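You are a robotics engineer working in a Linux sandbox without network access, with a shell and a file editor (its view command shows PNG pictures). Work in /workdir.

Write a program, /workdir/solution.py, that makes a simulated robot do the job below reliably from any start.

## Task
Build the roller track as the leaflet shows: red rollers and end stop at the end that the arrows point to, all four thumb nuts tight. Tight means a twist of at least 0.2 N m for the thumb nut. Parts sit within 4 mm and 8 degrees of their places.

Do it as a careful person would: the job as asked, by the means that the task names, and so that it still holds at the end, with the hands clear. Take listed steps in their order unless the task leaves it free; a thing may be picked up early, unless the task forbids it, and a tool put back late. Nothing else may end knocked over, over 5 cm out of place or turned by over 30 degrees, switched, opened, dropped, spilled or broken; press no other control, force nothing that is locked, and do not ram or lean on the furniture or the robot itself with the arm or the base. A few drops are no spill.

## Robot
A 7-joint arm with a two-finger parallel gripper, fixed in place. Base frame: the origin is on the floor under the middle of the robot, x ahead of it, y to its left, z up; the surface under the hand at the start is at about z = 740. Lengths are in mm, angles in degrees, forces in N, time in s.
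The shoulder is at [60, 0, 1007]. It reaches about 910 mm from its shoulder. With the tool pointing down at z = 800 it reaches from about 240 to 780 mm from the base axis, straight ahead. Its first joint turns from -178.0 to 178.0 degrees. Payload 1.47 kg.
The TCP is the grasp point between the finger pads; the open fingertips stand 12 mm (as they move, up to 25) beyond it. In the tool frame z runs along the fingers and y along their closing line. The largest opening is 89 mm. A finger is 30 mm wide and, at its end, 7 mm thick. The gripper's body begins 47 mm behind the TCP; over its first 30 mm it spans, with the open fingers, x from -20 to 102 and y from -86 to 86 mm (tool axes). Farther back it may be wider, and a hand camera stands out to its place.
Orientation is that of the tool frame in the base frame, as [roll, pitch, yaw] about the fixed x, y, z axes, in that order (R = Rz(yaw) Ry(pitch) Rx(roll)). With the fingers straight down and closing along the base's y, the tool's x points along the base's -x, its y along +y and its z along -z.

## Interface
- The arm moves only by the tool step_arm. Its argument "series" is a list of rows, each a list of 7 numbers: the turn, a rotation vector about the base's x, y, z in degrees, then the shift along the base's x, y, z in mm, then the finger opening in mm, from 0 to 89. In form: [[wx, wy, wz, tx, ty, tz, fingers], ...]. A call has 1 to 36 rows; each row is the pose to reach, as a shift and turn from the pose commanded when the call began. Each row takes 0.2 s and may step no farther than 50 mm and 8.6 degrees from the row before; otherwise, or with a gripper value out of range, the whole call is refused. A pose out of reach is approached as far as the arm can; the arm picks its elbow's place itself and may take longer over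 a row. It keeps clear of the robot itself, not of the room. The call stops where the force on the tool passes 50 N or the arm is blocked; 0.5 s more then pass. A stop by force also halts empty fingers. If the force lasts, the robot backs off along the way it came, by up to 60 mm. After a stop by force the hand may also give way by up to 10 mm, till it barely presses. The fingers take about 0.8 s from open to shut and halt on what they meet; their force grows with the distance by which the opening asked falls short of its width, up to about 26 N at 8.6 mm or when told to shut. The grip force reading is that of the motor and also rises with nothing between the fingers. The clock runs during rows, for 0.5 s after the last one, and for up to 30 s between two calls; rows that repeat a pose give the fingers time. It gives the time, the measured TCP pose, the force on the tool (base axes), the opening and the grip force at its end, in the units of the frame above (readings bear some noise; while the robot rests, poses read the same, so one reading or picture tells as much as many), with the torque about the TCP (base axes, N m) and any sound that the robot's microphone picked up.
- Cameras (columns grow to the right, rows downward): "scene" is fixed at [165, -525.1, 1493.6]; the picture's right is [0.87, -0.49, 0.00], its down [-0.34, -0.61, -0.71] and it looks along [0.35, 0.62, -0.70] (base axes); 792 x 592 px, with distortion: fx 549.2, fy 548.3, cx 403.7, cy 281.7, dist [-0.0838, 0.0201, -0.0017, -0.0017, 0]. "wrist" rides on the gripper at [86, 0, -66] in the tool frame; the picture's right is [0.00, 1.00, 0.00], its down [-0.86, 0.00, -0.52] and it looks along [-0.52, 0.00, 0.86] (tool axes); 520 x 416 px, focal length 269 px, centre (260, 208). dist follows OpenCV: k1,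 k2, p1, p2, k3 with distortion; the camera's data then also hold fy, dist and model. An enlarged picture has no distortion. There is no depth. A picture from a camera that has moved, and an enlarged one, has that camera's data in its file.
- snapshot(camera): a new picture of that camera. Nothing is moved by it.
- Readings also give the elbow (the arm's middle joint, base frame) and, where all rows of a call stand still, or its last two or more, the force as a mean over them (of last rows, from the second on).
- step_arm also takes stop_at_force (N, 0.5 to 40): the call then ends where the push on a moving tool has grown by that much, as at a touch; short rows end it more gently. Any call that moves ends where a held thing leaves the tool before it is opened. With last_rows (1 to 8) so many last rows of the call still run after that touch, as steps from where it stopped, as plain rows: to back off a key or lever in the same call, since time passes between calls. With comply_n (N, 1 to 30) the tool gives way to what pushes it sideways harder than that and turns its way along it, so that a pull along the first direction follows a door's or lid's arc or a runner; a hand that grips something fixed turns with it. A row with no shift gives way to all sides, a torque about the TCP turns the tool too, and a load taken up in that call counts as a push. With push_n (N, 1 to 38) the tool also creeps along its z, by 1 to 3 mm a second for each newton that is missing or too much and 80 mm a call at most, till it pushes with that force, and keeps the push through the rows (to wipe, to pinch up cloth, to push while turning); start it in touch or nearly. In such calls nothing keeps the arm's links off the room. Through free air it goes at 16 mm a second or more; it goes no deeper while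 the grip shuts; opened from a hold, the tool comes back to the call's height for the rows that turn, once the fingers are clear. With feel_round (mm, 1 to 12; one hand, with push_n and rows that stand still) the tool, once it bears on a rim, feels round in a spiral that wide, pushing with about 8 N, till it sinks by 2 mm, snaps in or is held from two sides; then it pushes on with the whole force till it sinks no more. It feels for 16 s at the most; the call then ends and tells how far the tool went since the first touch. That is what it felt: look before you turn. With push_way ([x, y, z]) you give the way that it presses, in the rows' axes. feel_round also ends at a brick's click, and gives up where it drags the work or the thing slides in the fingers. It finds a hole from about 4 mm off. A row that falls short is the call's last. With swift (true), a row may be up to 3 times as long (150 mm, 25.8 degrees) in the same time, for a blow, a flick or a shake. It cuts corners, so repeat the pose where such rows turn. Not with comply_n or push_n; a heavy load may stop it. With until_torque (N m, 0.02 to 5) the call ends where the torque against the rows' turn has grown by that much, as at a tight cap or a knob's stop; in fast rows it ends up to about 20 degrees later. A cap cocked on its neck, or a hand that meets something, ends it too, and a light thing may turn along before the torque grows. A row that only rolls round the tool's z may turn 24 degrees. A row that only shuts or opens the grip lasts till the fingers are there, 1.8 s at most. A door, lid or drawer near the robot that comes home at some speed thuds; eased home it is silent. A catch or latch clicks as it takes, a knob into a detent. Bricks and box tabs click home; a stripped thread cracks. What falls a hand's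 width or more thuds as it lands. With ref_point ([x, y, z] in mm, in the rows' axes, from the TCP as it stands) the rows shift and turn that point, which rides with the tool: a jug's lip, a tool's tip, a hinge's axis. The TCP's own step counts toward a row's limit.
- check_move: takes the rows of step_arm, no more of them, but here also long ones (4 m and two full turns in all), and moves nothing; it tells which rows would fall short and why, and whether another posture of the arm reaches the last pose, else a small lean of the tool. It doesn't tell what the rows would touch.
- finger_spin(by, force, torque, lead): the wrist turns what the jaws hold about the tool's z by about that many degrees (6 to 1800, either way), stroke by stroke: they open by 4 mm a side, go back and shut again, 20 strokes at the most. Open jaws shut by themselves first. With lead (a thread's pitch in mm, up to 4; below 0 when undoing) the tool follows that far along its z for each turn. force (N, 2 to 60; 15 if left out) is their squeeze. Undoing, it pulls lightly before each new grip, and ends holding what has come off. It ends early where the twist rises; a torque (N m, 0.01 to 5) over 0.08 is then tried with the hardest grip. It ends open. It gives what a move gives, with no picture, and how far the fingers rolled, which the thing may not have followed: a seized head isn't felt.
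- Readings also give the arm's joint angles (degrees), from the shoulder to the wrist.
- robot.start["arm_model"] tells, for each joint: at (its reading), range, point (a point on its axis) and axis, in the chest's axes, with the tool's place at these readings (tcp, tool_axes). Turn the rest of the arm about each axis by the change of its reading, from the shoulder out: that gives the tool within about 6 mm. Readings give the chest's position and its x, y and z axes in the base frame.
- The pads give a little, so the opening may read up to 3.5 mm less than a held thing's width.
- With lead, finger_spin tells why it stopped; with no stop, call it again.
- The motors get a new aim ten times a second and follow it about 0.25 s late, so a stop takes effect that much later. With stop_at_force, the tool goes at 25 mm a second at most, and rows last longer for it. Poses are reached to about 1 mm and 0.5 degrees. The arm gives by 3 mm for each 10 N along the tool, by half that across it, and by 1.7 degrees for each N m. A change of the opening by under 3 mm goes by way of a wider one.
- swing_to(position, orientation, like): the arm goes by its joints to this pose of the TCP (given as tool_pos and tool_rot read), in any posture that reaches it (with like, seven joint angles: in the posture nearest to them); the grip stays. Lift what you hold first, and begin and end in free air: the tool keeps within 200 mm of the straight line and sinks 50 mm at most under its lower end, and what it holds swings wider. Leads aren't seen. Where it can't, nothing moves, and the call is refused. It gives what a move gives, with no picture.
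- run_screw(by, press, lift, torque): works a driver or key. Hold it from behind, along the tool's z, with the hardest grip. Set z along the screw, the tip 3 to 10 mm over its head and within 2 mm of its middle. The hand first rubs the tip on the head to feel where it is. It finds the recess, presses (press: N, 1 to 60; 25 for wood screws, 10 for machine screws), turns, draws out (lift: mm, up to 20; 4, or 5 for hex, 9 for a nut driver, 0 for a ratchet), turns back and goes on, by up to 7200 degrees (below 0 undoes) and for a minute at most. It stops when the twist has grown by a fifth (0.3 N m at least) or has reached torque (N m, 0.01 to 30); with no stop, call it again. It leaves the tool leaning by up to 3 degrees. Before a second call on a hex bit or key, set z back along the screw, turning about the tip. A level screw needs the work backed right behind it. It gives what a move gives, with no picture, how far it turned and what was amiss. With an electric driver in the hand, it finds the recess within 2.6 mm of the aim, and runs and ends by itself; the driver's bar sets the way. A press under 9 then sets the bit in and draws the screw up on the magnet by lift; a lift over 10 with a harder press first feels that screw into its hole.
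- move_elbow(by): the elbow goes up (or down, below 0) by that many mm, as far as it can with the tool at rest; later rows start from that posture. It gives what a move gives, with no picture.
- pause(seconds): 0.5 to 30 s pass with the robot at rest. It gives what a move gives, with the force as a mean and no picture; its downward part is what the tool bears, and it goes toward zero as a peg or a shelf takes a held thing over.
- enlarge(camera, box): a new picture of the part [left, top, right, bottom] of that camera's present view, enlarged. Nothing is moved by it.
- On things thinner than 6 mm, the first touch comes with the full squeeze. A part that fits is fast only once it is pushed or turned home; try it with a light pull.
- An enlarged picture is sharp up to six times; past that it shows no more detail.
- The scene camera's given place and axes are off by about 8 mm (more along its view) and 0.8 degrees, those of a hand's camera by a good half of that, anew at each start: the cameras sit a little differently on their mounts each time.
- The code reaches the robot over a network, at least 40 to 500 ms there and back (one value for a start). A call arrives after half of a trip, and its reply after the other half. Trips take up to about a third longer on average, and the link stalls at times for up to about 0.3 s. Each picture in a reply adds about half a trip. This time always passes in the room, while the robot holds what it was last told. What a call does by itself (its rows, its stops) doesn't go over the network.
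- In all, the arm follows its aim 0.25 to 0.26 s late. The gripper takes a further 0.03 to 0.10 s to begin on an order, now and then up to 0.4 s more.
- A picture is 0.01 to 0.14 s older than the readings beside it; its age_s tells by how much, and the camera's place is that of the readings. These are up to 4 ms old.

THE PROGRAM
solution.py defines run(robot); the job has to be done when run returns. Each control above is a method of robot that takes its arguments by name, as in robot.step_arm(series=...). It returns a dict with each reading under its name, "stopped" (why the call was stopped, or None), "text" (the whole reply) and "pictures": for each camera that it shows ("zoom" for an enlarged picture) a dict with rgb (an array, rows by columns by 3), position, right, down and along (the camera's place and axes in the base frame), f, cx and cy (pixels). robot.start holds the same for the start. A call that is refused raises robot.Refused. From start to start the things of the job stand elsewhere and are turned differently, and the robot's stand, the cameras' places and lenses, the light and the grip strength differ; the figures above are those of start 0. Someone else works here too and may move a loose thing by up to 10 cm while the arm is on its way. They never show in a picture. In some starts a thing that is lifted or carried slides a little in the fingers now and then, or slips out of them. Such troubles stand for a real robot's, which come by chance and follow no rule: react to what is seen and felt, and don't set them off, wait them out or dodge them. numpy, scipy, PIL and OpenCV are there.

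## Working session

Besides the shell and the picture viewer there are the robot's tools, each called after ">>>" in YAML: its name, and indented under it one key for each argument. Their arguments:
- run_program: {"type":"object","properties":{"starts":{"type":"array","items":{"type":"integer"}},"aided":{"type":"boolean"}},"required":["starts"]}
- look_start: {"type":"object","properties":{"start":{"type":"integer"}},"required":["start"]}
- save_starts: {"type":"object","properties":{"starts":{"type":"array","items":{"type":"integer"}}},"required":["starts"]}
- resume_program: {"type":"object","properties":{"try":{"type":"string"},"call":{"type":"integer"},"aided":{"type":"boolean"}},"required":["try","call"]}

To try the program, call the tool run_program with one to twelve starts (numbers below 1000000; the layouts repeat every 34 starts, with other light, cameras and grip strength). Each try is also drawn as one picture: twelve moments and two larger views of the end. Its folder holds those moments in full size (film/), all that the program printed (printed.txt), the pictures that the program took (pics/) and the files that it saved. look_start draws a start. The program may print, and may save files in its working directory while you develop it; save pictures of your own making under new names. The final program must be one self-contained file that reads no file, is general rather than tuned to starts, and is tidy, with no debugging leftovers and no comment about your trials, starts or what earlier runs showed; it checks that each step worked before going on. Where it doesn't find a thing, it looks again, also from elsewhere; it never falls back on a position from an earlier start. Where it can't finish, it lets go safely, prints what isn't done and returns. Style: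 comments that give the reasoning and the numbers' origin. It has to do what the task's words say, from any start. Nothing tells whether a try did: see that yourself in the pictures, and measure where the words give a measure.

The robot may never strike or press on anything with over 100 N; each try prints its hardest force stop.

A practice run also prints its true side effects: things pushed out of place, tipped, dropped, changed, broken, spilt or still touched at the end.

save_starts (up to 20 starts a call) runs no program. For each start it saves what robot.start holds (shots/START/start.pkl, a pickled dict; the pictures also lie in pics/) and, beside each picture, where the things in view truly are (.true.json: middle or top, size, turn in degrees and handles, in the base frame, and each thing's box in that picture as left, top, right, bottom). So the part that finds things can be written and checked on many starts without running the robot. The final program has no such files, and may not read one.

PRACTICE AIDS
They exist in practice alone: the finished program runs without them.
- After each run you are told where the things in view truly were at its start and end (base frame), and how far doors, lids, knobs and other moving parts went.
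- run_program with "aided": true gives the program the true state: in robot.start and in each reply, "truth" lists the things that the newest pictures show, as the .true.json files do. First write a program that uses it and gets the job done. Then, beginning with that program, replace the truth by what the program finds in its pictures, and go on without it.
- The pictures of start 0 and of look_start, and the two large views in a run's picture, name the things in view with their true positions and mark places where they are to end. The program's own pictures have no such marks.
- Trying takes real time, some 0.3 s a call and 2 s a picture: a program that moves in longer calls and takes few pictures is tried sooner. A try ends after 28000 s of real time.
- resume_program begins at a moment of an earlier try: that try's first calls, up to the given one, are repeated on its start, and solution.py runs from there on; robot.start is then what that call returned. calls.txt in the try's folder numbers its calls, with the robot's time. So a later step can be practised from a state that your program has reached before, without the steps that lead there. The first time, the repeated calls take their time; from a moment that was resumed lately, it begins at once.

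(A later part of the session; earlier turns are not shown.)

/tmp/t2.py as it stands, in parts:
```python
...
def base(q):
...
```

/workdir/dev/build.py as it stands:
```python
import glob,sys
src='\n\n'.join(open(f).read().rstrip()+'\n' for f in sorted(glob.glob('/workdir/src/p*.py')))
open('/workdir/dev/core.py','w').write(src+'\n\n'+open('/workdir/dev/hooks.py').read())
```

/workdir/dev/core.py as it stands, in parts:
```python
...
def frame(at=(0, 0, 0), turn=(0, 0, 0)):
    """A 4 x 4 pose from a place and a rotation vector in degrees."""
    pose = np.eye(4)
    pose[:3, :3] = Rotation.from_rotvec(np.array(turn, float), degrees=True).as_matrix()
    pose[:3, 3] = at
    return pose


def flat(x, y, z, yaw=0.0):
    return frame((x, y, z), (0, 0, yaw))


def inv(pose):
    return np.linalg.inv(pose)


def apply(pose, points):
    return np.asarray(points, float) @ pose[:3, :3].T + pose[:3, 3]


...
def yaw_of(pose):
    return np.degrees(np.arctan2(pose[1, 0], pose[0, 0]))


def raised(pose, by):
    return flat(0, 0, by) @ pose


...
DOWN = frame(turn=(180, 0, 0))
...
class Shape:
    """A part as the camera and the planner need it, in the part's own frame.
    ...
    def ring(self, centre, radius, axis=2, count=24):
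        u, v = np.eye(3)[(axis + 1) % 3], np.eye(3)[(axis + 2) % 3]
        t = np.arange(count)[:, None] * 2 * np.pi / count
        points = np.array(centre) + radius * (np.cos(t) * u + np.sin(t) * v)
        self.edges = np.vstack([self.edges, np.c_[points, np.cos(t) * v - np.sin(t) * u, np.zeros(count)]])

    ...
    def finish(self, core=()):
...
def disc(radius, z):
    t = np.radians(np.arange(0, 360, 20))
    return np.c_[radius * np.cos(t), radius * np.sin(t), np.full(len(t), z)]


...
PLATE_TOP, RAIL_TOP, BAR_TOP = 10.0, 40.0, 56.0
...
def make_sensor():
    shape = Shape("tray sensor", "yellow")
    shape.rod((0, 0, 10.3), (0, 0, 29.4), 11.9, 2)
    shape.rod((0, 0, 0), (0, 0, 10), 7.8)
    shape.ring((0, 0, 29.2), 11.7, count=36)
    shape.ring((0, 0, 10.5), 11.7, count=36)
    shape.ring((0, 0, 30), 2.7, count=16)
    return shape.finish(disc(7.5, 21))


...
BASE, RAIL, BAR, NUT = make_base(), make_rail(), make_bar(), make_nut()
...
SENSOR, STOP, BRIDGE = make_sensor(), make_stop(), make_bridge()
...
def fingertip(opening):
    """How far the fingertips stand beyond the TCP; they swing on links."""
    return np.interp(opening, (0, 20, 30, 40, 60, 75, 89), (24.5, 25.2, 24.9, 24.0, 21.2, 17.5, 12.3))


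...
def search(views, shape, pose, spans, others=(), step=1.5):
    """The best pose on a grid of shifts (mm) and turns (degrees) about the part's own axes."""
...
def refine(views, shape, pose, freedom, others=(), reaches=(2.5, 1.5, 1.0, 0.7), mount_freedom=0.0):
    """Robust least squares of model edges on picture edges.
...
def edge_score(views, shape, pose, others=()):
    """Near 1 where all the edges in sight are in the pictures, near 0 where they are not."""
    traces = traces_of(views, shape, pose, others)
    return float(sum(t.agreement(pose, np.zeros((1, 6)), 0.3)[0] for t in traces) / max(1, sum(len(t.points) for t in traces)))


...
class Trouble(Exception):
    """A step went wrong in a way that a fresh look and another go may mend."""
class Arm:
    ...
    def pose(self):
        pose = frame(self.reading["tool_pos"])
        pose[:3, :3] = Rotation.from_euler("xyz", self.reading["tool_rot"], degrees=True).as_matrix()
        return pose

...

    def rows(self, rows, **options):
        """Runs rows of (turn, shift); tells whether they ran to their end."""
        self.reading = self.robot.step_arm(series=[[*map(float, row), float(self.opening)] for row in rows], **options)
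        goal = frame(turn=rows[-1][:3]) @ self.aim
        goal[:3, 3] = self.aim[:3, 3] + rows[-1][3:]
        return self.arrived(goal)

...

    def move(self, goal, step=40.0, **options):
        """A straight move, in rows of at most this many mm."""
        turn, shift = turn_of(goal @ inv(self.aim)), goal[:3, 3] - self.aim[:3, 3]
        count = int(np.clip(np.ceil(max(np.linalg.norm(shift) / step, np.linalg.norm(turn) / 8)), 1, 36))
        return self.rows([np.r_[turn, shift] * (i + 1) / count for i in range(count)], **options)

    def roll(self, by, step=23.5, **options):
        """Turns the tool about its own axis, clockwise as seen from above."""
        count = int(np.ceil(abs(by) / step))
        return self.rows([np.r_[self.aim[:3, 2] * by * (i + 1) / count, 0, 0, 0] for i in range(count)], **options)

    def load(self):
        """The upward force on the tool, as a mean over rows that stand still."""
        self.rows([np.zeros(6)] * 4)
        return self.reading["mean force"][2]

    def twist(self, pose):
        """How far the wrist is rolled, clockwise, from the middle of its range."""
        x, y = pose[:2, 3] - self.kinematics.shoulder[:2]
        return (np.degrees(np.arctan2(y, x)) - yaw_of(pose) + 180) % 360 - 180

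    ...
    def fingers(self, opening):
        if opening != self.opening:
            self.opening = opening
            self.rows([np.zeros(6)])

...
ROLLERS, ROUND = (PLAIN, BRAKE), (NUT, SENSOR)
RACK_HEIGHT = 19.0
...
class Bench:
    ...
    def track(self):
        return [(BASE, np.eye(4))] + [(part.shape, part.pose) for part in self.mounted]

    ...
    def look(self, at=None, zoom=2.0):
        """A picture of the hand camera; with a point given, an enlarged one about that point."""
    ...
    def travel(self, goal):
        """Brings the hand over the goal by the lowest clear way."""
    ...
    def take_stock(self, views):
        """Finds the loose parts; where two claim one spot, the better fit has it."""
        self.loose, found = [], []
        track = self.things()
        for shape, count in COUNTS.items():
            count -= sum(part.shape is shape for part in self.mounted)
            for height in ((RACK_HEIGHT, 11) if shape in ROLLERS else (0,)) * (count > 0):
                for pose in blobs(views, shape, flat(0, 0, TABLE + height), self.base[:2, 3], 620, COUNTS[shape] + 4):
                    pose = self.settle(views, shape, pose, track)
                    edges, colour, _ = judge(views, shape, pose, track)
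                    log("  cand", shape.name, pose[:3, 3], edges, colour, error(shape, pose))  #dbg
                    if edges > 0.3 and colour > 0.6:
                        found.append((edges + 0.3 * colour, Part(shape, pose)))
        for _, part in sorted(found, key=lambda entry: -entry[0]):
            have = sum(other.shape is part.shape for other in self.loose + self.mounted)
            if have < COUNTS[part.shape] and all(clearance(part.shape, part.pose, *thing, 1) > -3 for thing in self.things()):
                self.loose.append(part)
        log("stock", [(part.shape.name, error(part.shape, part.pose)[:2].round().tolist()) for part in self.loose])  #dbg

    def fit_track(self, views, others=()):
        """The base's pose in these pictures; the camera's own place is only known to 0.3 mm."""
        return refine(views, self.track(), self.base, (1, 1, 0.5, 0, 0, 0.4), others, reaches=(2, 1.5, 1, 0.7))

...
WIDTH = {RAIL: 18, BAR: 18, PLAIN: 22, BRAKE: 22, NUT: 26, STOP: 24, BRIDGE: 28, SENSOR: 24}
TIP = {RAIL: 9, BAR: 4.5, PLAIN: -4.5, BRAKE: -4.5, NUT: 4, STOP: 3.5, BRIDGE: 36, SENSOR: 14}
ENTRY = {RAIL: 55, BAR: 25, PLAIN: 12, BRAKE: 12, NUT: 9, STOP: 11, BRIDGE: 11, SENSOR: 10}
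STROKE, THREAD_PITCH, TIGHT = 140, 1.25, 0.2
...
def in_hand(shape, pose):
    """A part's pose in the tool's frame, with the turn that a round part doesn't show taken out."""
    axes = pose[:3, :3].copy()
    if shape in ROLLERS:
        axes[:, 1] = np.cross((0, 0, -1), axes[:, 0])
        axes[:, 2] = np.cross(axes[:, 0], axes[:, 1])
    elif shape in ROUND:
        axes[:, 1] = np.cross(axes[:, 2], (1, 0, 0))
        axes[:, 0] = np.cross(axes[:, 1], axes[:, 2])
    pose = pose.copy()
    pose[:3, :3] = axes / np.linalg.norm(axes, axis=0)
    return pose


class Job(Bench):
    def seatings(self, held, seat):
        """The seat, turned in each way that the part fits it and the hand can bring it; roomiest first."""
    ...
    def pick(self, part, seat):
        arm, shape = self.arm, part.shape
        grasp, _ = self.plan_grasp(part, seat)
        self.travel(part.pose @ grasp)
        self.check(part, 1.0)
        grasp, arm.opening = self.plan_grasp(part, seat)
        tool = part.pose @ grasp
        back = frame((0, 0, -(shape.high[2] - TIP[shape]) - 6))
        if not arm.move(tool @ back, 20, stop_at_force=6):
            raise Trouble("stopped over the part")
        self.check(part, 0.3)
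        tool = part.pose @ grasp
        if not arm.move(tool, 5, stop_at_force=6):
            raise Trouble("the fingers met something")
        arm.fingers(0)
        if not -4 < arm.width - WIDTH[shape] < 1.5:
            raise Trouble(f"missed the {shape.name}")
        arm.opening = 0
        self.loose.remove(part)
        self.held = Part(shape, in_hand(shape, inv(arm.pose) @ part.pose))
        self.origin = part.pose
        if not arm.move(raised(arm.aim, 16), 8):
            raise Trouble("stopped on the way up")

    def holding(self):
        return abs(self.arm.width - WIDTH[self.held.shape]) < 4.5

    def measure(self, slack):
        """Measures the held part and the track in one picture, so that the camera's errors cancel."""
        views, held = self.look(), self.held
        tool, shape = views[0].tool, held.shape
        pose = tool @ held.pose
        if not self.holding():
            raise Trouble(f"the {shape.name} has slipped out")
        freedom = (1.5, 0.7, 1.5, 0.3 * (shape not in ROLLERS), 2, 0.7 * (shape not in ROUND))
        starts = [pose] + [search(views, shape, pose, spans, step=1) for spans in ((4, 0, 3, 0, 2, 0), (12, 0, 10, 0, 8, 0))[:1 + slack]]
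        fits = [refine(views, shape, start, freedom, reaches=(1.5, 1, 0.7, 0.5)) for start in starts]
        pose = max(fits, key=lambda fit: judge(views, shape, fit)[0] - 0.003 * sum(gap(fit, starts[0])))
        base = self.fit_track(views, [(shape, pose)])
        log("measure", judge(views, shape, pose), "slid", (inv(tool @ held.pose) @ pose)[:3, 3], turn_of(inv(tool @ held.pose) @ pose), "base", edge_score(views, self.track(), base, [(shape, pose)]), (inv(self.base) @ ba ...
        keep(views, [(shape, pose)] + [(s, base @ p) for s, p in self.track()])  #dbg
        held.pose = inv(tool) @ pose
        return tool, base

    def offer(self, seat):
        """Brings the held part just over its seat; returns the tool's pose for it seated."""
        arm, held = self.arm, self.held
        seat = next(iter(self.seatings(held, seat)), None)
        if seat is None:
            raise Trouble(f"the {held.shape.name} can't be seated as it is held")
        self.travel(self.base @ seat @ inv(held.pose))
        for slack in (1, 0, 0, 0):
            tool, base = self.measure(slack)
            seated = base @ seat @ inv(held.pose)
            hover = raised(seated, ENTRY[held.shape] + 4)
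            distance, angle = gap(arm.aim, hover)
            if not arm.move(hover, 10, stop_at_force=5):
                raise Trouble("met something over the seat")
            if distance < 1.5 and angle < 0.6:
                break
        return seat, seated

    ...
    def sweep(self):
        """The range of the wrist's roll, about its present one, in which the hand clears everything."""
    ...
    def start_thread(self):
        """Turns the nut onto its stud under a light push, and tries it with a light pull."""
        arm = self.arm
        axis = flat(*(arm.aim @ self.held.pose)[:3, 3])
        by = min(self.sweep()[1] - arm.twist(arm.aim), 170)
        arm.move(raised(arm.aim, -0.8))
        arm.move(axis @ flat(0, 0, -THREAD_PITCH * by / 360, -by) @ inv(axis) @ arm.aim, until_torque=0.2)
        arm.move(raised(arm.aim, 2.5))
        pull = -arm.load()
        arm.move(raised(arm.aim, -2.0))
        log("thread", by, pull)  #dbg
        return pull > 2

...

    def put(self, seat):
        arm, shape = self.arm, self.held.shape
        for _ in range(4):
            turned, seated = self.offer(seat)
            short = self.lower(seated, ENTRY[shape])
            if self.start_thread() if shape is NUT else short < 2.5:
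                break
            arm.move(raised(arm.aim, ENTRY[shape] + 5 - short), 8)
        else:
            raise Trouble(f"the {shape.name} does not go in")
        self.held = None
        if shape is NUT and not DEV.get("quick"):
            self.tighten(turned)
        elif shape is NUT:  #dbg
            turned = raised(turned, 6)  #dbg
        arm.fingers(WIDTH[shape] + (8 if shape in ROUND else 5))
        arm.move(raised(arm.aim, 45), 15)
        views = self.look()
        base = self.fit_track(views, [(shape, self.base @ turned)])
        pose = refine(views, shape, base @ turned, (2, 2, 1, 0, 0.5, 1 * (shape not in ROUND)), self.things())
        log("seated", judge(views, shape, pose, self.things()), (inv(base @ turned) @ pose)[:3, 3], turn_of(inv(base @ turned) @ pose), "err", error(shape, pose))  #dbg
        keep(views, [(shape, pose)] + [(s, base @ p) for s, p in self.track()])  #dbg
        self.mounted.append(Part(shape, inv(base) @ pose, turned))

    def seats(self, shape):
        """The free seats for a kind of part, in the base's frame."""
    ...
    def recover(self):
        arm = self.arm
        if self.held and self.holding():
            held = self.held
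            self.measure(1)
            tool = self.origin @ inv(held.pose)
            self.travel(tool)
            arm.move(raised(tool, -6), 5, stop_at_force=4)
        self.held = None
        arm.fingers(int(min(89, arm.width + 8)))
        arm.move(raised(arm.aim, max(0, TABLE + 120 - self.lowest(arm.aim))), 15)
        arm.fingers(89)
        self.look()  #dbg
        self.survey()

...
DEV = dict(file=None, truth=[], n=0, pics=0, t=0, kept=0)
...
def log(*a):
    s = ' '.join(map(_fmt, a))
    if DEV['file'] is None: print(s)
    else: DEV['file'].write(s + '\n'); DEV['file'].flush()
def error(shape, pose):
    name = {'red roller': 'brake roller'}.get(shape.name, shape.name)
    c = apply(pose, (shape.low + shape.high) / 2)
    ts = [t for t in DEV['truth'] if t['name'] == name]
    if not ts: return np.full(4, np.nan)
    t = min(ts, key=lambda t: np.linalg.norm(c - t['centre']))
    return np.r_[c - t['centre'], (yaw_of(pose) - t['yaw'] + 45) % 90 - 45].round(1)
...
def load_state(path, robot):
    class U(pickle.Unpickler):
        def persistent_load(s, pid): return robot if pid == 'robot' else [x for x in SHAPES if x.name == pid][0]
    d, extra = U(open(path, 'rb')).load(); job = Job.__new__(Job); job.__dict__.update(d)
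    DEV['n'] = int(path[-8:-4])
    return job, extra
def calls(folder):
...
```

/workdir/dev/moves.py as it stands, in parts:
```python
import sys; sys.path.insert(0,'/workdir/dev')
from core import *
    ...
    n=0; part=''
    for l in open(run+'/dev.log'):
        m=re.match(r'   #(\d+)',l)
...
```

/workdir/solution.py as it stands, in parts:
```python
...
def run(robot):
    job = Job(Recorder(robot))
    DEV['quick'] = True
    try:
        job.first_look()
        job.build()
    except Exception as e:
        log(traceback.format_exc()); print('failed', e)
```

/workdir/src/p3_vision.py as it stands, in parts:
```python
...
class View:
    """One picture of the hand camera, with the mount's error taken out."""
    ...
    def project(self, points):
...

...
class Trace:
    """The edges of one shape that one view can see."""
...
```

View /tmp/z.png

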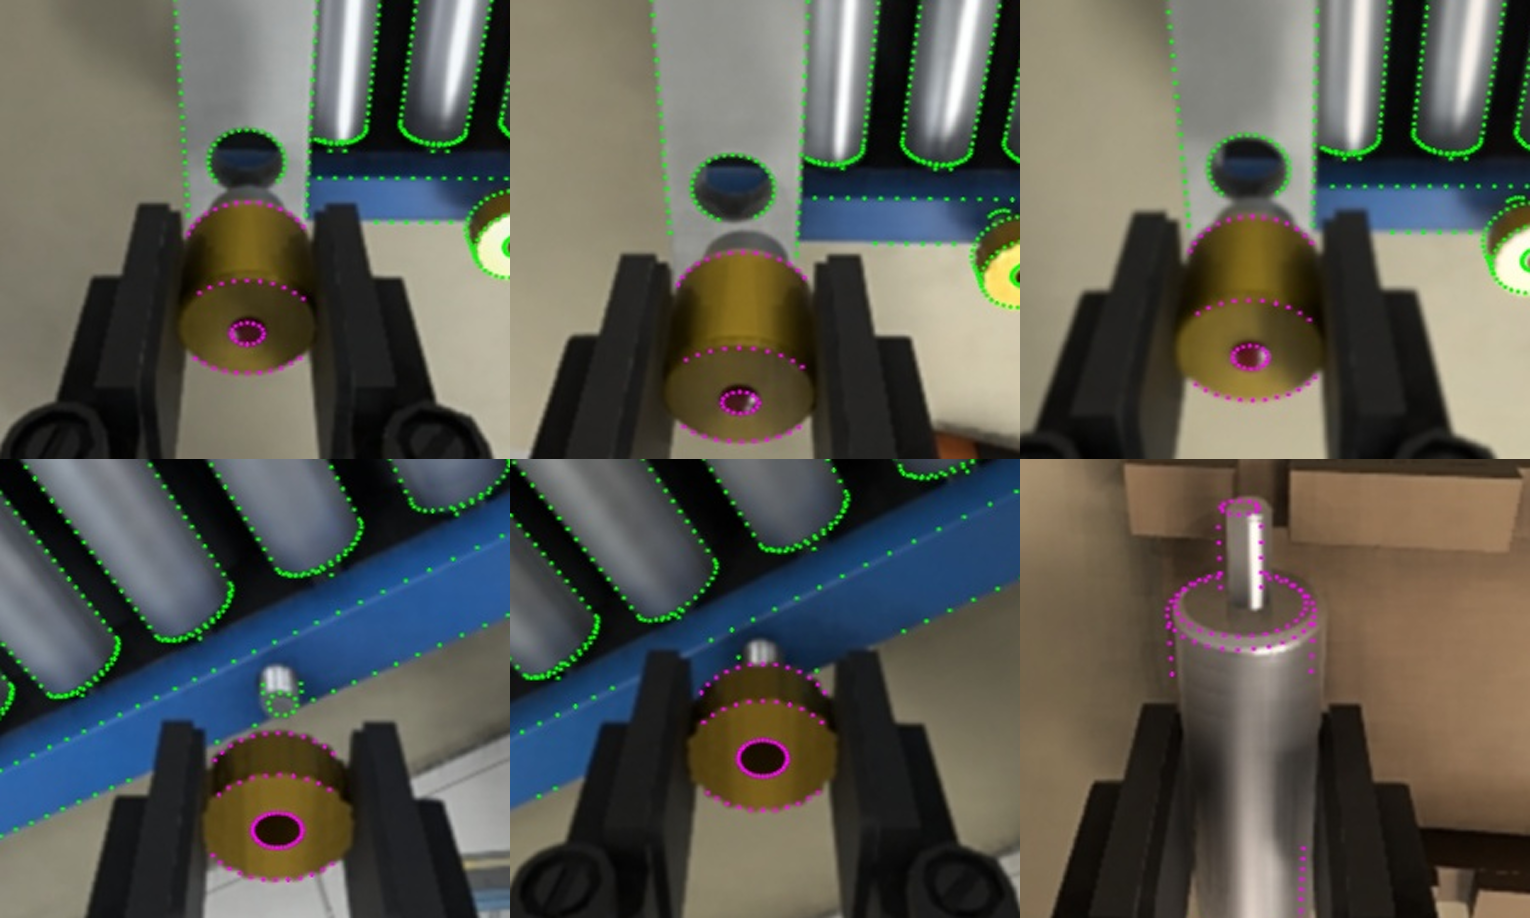

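```bash
cd /workdir && cat > /tmp/t20.py <<'E'
import sys; sys.path.insert(0,'/workdir/dev')
from core import *
import core, glob, re
class Replay:
    def __init__(s,c,n): s.c=c; s.n=n
    def __getattr__(s,name):
        def call(**k):
            s.n+=1; assert s.c[s.n][0]==name,(s.n,name,s.c[s.n][0]); r=s.c[s.n][2]
            if r.get('truth'): DEV['truth']=r['truth']
            return r
        return call
core.log=lambda *a:None
for run in sorted(glob.glob('runs/012_start*')):
    c=calls(run)
    for l in open(run+'/dev.log'):
        m=re.match(r'===== \d+ (tray sensor|thumb nut) (\d+)',l)
        if not m: continue
        n=int(m.group(2)); rob=Replay(c,n); job,_=load_state(run+'/state_%04d.pkl'%n,rob)
        shape=SENSOR if 'sensor' in l else NUT
        part=min((p for p in job.loose if p.shape is shape),key=lambda p:np.linalg.norm(p.pose[:2,3])); seat=job.seats(shape)[0]
        try:
            job.pick(part,seat); job.travel(job.base@job.seatings(job.held,seat)[0]@inv(job.held.pose)); views=job.look()
        except Exception as e: print(run,n,'skip',repr(e)[:50]); continue
        tool=views[0].tool; h=job.held.pose.copy(); h[1,3]=0; p0=tool@h
        p1=refine(views,shape,p0,(1.5,.7,.1,0,0,0),reaches=(1.5,1,.7,.5))
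        p2=refine(views,shape,p0,(1.5,.7,1.5,.3,2,0),reaches=(1.5,1,.7,.5))
        print(run[14:],shape.name[:5],'w',job.arm.width,'held',job.held.pose[:3,3],'fix',(inv(p0)@p1)[:3,3],'%.2f'%edge_score(views,shape,p1),'free',(inv(p0)@p2)[:3,3],'%.2f'%edge_score(views,shape,p2), *( (error(shape,p0)[:3],error(shape,p1)[:3]) if shape is SENSOR else ()))
E
python3 /tmp/t20.py
```

```text
1 thumb w 26.0 held [ 0.05 -0.5  29.3 ] fix [-0.63 -0.13  0.  ] 0.89 free [-0.47 -0.13  0.04] 0.88
1 thumb w 25.4 held [-0.63  0.04 28.72] fix [-0.4  -0.03  0.  ] 0.91 free [-0.28 -0.04  0.08] 0.90
1 thumb w 26.2 held [-1.05 -0.55 28.37] fix [ 0.17 -0.05 -0.  ] 0.85 free [ 0.12 -0.05 -0.06] 0.84
1 thumb w 26.1 held [ 0.07  0.37 29.25] fix [-0.69  0.    0.  ] 0.83 free [-0.52  0.    0.07] 0.83
1 tray  w 23.6 held [ 0.36  0.02 39.72] fix [-0.26 -0.06 -0.  ] 0.58 free [-0.39 -0.04  0.05] 0.58 [-0.  -0.9 -0.7] [-0.3 -0.9 -0.7]
11 thumb w 25.9 held [-0.17 -0.05 29.66] fix [ 0.09 -0.23 -0.  ] 0.85 free [ 0.06 -0.23 -0.02] 0.85
11 thumb w 25.3 held [-0.03 -0.76 28.63] fix [-0.03 -0.2   0.  ] 0.91 free [ 0.05 -0.2   0.1 ] 0.90
11 thumb w 26.0 held [-0.47 -0.71 29.38] fix [-0.23 -0.24  0.  ] 0.83 free [-0.08 -0.24  0.14] 0.83
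11 thumb w 25.1 held [ 0.51 -0.16 28.16] fix [ 0.03 -0.15 -0.  ] 0.88 free [-0.02 -0.15 -0.03] 0.88
11 tray  w 23.6 held [-0.32 -0.45 39.17] fix [ 0.05 -0.06 -0.  ] 0.56 free [-0.28 -0.14 -0.12] 0.58 [-0.  -0.8  0.6] [ 0.  -0.9  0.6]
13 thumb w 26.1 held [-0.55  0.33 28.3 ] fix [-0.52 -0.02  0.  ] 0.94 free [-0.1  -0.04  0.41] 0.93
14 thumb w 26.1 held [-0.41 -0.08 29.41] fix [-0.23 -0.07  0.  ] 0.94 free [-0.03 -0.07  0.21] 0.94
14 thumb w 25.5 held [-0.75  0.76 28.91] fix [-0.26 -0.01  0.  ] 0.85 free [-0.1  -0.02  0.18] 0.85
14 thumb w 25.7 held [ 0.48 -0.39 28.62] fix [-0.54  0.05  0.  ] 0.87 free [-0.29  0.05  0.19] 0.87
14 thumb w 26.1 held [-0.48  1.15 30.03] fix [-0.56  0.05  0.  ] 0.89 free [-0.2   0.04  0.32] 0.89
14 tray  w 23.7 held [-0.04  0.87 40.26] fix [-0.48  0.04  0.  ] 0.58 free [-0.33 -0.    0.3 ] 0.57 [ 0.   0.3 -0.3] [-0.5  0.3 -0.3]
2 thumb w 25.6 held [-0.12  0.62 27.91] fix [ 0.29  0.23 -0.  ] 0.90 free [ 0.13  0.23 -0.13] 0.90
2 thumb w 25.6 held [-1.62  0.97 28.87] fix [-0.59  0.26  0.  ] 0.92 free [-0.26  0.25  0.25] 0.92
2 thumb w 26.0 held [-0.26 -0.02 28.6 ] fix [-0.67  0.2   0.  ] 0.87 free [-0.4   0.19  0.21] 0.87
2 thumb w 25.8 held [-0.32 -0.07 28.84] fix [ 0.02  0.24 -0.  ] 0.89 free [-0.06  0.24 -0.08] 0.89
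2 thumb w 25.8 held [-0.46 -0.06 30.  ] fix [-0.7   0.24  0.  ] 0.88 free [-0.28  0.23  0.38] 0.88
2 thumb w 25.3 held [-0.49  0.1  28.38] fix [-0.61  0.31  0.  ] 0.83 free [-0.23  0.29  0.31] 0.83
4 thumb w 25.0 held [-0.44 -0.31 29.02] fix [-1.1  0.1  0. ] 0.86 free [-0.83  0.1   0.22] 0.86
4 thumb w 25.7 held [ 0.31 -0.59 30.49] fix [-1.08  0.2   0.  ] 0.88 free [-0.81  0.21  0.16] 0.88
4 thumb w 26.2 held [ 0.13  0.24 29.07] fix [-0.9   0.23  0.  ] 0.89 free [-0.55  0.24  0.2 ] 0.89
4 thumb w 25.1 held [-0.13 -0.82 28.97] fix [-0.7   0.16  0.  ] 0.82 free [-0.33  0.17  0.28] 0.82
5 thumb w 25.1 held [-0.09 -0.24 29.83] fix [-0.94  0.18  0.  ] 0.92 free [-0.63  0.18  0.12] 0.92
5 thumb w 25.3 held [ 0.24 -0.6  28.64] fix [-0.92  0.19 -0.  ] 0.84 free [-0.83  0.18 -0.08] 0.84
5 thumb w 26.0 held [-0.1   0.23 29.65] fix [-0.42  0.15 -0.  ] 0.88 free [-0.46  0.16 -0.18] 0.88
5 thumb w 25.2 held [ 0.24 -0.05 28.55] fix [-1.01  0.06  0.  ] 0.90 free [-0.7   0.05  0.14] 0.90
5 thumb w 25.1 held [ 0.11  0.56 29.77] fix [-0.82  0.1  -0.  ] 0.80 free [-0.78  0.11 -0.13] 0.81
5 tray  w 23.5 held [-0.13 -0.01 39.  ] fix [-0.68  0.04  0.  ] 0.58 free [-0.67  0.04  0.  ] 0.59 [ 1.   0.2 -0.7] [ 0.3  0.2 -0.7]
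5 tray  w 23.6 held [ 0.31 -0.43 39.88] fix [-0.97  0.1   0.  ] 0.56 free [-0.71  0.07  0.37] 0.55 [ 0.5 -0.4 -1. ] [-0.3  0.2 -1. ]
6 thumb w 25.1 held [ 0.43  0.15 29.99] fix [-0.82  0.03  0.  ] 0.87 free [-0.49  0.04  0.21] 0.86
6 thumb w 24.9 held [-0.19 -0.08 29.3 ] fix [-0.09  0.04 -0.  ] 0.85 free [-0.22  0.04 -0.18] 0.85
6 thumb w 25.8 held [ 0.42 -0.04 29.06] fix [-0.01  0.04 -0.  ] 0.84 free [-0.13  0.03 -0.12] 0.84
6 thumb w 25.0 held [ 0.03  0.7  29.58] fix [-0.06 -0.11  0.  ] 0.86 free [-0.08 -0.11  0.02] 0.86
6 tray  w 24.1 held [-0.72 -0.63 39.12] fix [-0.56  0.03  0.  ] 0.50 free [-0.56 -0.02  0.11] 0.50 [ 0.   0.1 -0.2] [-0.6  0.2 -0.2]
7 thumb w 25.5 held [ 0.94  0.64 29.19] fix [-1.78  0.08  0.01] 0.89 free [-1.1   0.08  0.58] 0.88
7 thumb w 24.9 held [-0.33  0.74 29.2 ] fix [-0.48  0.09  0.  ] 0.84 free [-0.33  0.09  0.07] 0.84
7 thumb w 25.1 held [ 0.88 -0.43 29.52] fix [-0.72  0.15  0.  ] 0.84 free [-0.37  0.15  0.26] 0.84
7 thumb w 25.3 held [ 0.02 -1.5  28.81] fix [-0.95  0.05  0.  ] 0.86 free [-0.51  0.05  0.34] 0.86
8 thumb w 25.9 held [ 0.48 -0.27 30.09] fix [-0.42  0.23  0.  ] 0.90 free [-0.2   0.22  0.16] 0.89
8 thumb w 25.6 held [-0.08  0.55 29.17] fix [-0.38  0.26  0.  ] 0.89 free [-0.25  0.25  0.06] 0.89
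8 thumb w 25.3 held [-1.17  0.43 29.7 ] fix [-0.38  0.25  0.  ] 0.86 free [-0.14  0.24  0.25] 0.86
8 thumb w 26.0 held [ 0.54  0.03 29.95] fix [-0.59  0.3   0.  ] 0.82 free [-0.42  0.29  0.13] 0.82
8 tray  w 23.7 held [ 1.12  0.19 38.8 ] fix [-0.93  0.35  0.  ] 0.59 free [-0.78  0.31  0.31] 0.60 [ 1.8 -0.4  0.2] [ 0.8 -0.2  0.2]
```

```bash
cd /workdir && sed -i 's/^for run in sorted/DATA=[]\nfor run in sorted/; s/(tray sensor|thumb nut)/(tray sensor)/' /tmp/t20.py && python3 - <<'E'
s=open('/tmp/t20.py').read()
i=s.index("        p1=refine(")
s=s[:i]+'''        DATA.append((views,p0))
        DATA.append(([View(c[n+2][2]['pictures']['wrist'] if c[n+2][2].get('pictures') else c[n+3][2]['pictures']['wrist'],40,job.eyes)],part.pose))
def mk(p):
    shape = Shape("tray sensor", "yellow")
    shape.rod((0, 0, 10.3), (0, 0, 29.4), p[0], 2)
    shape.rod((0, 0, 0), (0, 0, 10), p[1])
    shape.ring((0, 0, p[2]), p[3], count=36)
    shape.ring((0, 0, p[4]), p[5], count=36)
    shape.ring((0, 0, p[6]), p[7], count=16)
    shape.ring((0, 0, p[8]), p[9], count=24)
    return shape.finish(disc(7.5, 21))
p=np.array([11.9,7.8,29.2,11.7,10.5,11.7,30,2.7,0.5,7.6])
for it in range(4):
    sh=mk(p); D=[(v,refine(v,sh,q,(1.5,.7,.3,0,0,0),reaches=(1.5,1,.7,.5))) for v,q in DATA]
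    sc=lambda p:np.mean([edge_score(v,mk(p),q) for v,q in D])
    for i in range(len(p)):
        c=[(sc(p+d*np.eye(len(p))[i]),d) for d in (-.8,-.4,-.15,0,.15,.4,.8)]; p[i]+=max(c)[1]
    print(p,max(c)[0])
v,q=D[0]
im=cv2.resize(v[0].rgb.clip(0,255).astype('u1'),None,fx=8,fy=8,interpolation=cv2.INTER_CUBIC)
t=Trace(v[0],mk(p),q)
for u in v[0].project(apply(q,t.points)): cv2.circle(im,tuple(np.int32((u+.5)*8)),2,(255,0,255),-1)
cv2.imwrite('/tmp/z.png',im[1700:2600,1650:2500,::-1])
'''
open('/tmp/t21.py','w').write(s)
E
python3 /tmp/t21.py
```

```text
[11.9   7.8  29.6  10.9  11.3  11.7  30.4   3.1   1.3   7.75] 0.7353899912937324
[11.9   7.95 28.8  11.3  11.3  11.7  30.4   3.25  1.3   7.75] 0.7610000144823609
[11.9   7.95 28.95 11.45 11.7  11.7  30.55  3.25  1.7   7.75] 0.7610139617271031
[11.9   7.95 29.1  11.45 11.85 11.7  30.7   3.25  2.1   7.75] 0.7596731487183714
```

View /tmp/z.png

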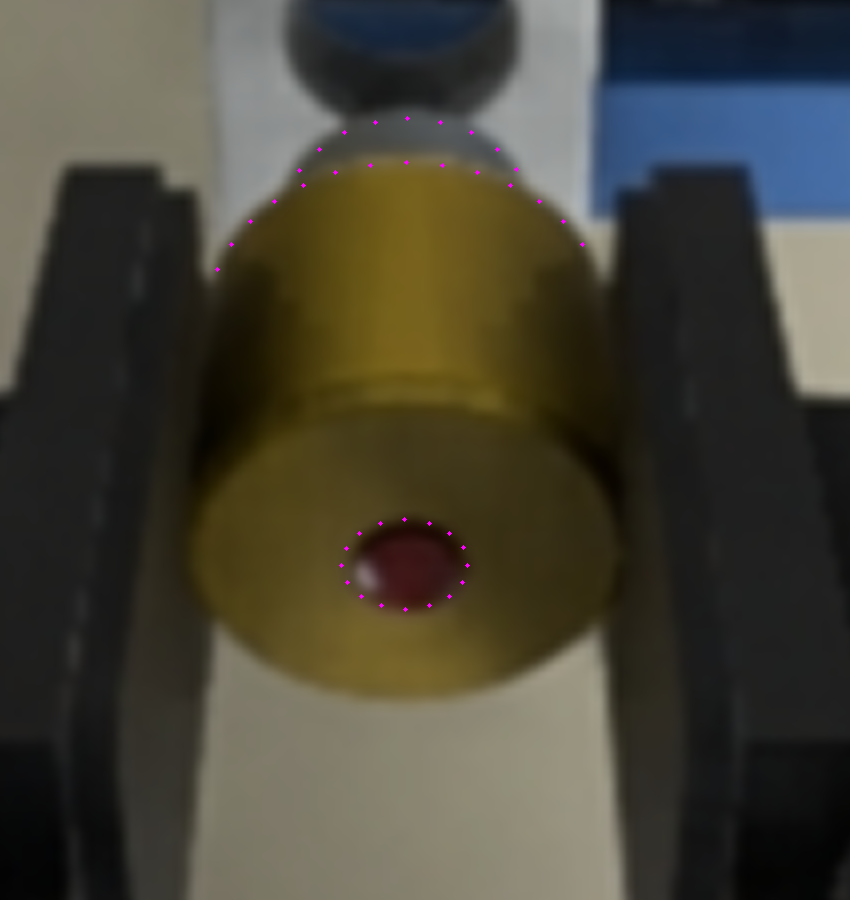

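```bash
cd /workdir && python3 - <<'E'
def sub(path, a, b, n=1):
    s=open(path).read(); assert a in s, (path, a); open(path,'w').write(s.replace(a,b,n))
def between(path, a, b, new):
    s=open(path).read(); i=s.index(a); j=s.index(b,i); open(path,'w').write(s[:i]+new+s[j:])
sub('src/p2_shapes.py','''    shape.ring((0, 0, 29.2), 11.7, count=36)
    shape.ring((0, 0, 10.5), 11.7, count=36)
    shape.ring((0, 0, 30), 2.7, count=16)
''','''    shape.ring((0, 0, 29.3), 11.7, count=24)
    shape.ring((0, 0, 10.6), 11.7, count=36)
    shape.ring((0, 0, 30), 3.1, count=20)
    shape.ring((0, 0, 0.5), 7.7, count=24)
''')
between('src/p4_arm.py','    def rows(self','    def move(self','''    def rows(self, rows, openings=None, **options):
        """Runs rows of (turn, shift); tells whether they ran to their end."""
        openings = openings or [self.opening] * len(rows)
        self.reading = self.robot.step_arm(series=np.c_[rows, openings].astype(float).tolist(), **options)
        self.opening = openings[-1]
        goal = frame(turn=rows[-1][:3]) @ self.aim
        goal[:3, 3] = self.aim[:3, 3] + rows[-1][3:]
        return self.arrived(goal)

    def arrived(self, goal):
        done = not self.reading["stopped"] and "out of reach" not in self.reading["text"]
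        self.aim = goal if done else self.pose
        return done

''')
between('src/p4_arm.py','    def load(self','    def twist(self','''    def regrip(self, by, sink, opening):
        """Opens, rolls the tool back and shuts again, all in one call."""
        count = int(np.ceil(abs(by) / 23.5))
        shares = [0, *np.arange(1, count + 1) / max(count, 1), 1]
        return self.rows([np.r_[self.aim[:3, 2] * by, 0, 0, -sink] * share for share in shares], [opening] * (count + 1) + [0])

''')
sub('src/p6_job.py','''    pose = pose.copy()
    pose[:3, :3] = axes''','''    pose = pose.copy()
    pose[1, 3] = 0
    pose[:3, :3] = axes''')
between('src/p6_job.py','        freedom = (1.5, 0.7, 1.5','        base = self.fit_track(views, [(shape, pose)])','''        small = shape in ROUND
        freedom = np.array([1.5, 0.5, 0.3 if small else 1, 0.3 * (shape not in ROLLERS + ROUND), 2, 0.7 * (not small)])
        reaches = (1.5, 1, 0.7, 0.5)
        fits = [refine(views, shape, pose, freedom * (1, 1, 1, 1, not small, 1), reaches=reaches)]
        for spans in ((4, 0, 3, 0, 2, 0), (12, 0, 10, 0, 8, 0))[:1 + slack]:
            fits.append(refine(views, shape, search(views, shape, pose, spans, step=1), freedom, reaches=reaches))
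        scores = [edge_score(views, shape, fit) - 0.05 * (i > 0) for i, fit in enumerate(fits)]
        pose = fits[int(np.argmax(scores))]
''')
sub('src/p6_job.py','''        held.pose = inv(tool) @ pose
        return tool, base
''','''        held.pose = inv(tool) @ pose
        return tool, base
''')
sub('src/p6_job.py','''            tool, base = self.measure(slack)
            seated''','''            tool, base = self.measure(slack)
            self.base = flat(*base[:2, 3], self.base[2, 3], yaw_of(base))
            seated''')
between('src/p6_job.py','        arm.move(raised(arm.aim, 2.5))','    def put(self','''        level = arm.pose[2, 3]
        caught = not arm.move(raised(arm.aim, 8), 0.7, stop_at_force=4)
        log("thread", by, caught, arm.pose[2, 3] - level)  #dbg
        return caught

    def tighten(self, seat):
        arm = self.arm
        stud = (self.base @ seat)[:2, 3]
        first, last = self.sweep()
        level = arm.aim[2, 3]
        bottom = self.base[2, 3] + BAR_TOP + TIP[NUT] + fingertip(WIDTH[NUT])

        def regrip(centred):
            if not centred:
                arm.fingers(34)
                arm.move(flat(*stud, max(level, bottom), yaw_of(arm.aim)) @ DOWN)
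            arm.regrip(first - arm.twist(arm.aim), arm.aim[2, 3] - max(level, bottom), 34)
            if abs(arm.width - WIDTH[NUT]) > 3:
                raise Trouble("the nut is gone")

        turned = 0
        while turned < 3300:
            regrip(turned > 0)
            free = arm.roll(last - first, until_torque=0.15)
            turned += arm.twist(arm.aim) - first
            level -= THREAD_PITCH * (arm.twist(arm.aim) - first) / 360
            if not free:
                break
        log("run down", turned, first, last, level - bottom)  #dbg
        for wanted in (0.27, 0.27, 0.24, 0.24, 0.22, 0.22):
            regrip(False)
            arm.roll(min(90, last - first - 40), 5)
            log("held twist", arm.reading["moment"])  #dbg
            arm.regrip(0, 0, 34)
            felt = not arm.roll(45, 1.5, until_torque=float(np.clip(wanted - arm.reading["moment"][2], 0.1, 0.5)))
            log("twist", wanted, felt, arm.reading["moment"], arm.reading["grasp_force"])  #dbg
            if felt:
                return
        raise Trouble("the nut is not tight")

''')
sub('src/p6_job.py','''            arm.move(raised(arm.aim, ENTRY[shape] + 5 - short), 8)
''','''            if not self.holding():
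                raise Trouble(f"the {shape.name} has slipped out")
            if shape is not NUT:
                arm.move(raised(arm.aim, ENTRY[shape] + 5 - short), 8)
''')
sub('src/p6_job.py','''        base = self.fit_track(views, [(shape, self.base @ turned)])
''','''        base = refine(views, self.track(), self.base, (2, 2, 0.5, 0, 0, 0.8), [(shape, self.base @ turned)], reaches=(3, 2, 1.5, 1, 0.7))
        log("base crept", (inv(self.base) @ base)[:3, 3], yaw_of(inv(self.base) @ base), edge_score(views, self.track(), base, [(shape, base @ turned)]), error(BASE, base))  #dbg
        self.base = flat(*base[:2, 3], self.base[2, 3], yaw_of(base))
''')
sub('src/p6_job.py','''            tool = self.origin @ inv(held.pose)
''','''            tool = self.origin
''')
sub('src/p6_job.py','''        self.origin = part.pose
''','''        self.origin = arm.aim
''')
sub('src/p5_bench.py','''((RACK_HEIGHT, 11) if shape in ROLLERS else (0,))''','''((RACK_HEIGHT,) if shape in ROLLERS else (0,))''')
sub('solution.py','''    DEV['quick'] = True
''','')
E
python3 dev/build.py && python3 -c "
import sys; sys.path.insert(0,'/workdir/dev')
import core" && grep -h 'out of reach' runs/012_start13/dev.log | head -3 | cut -c150-500
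```

```text
each, approached as far as the arm can: row 17 (row 17: the arm is stretched; short by 6.0 mm and 0.0 degrees) stopped in row 17: the force
ch, approached as far as the arm can: row 3 (row 3: the arm is stretched; short by 14.0 mm and 0.0 degrees)
```

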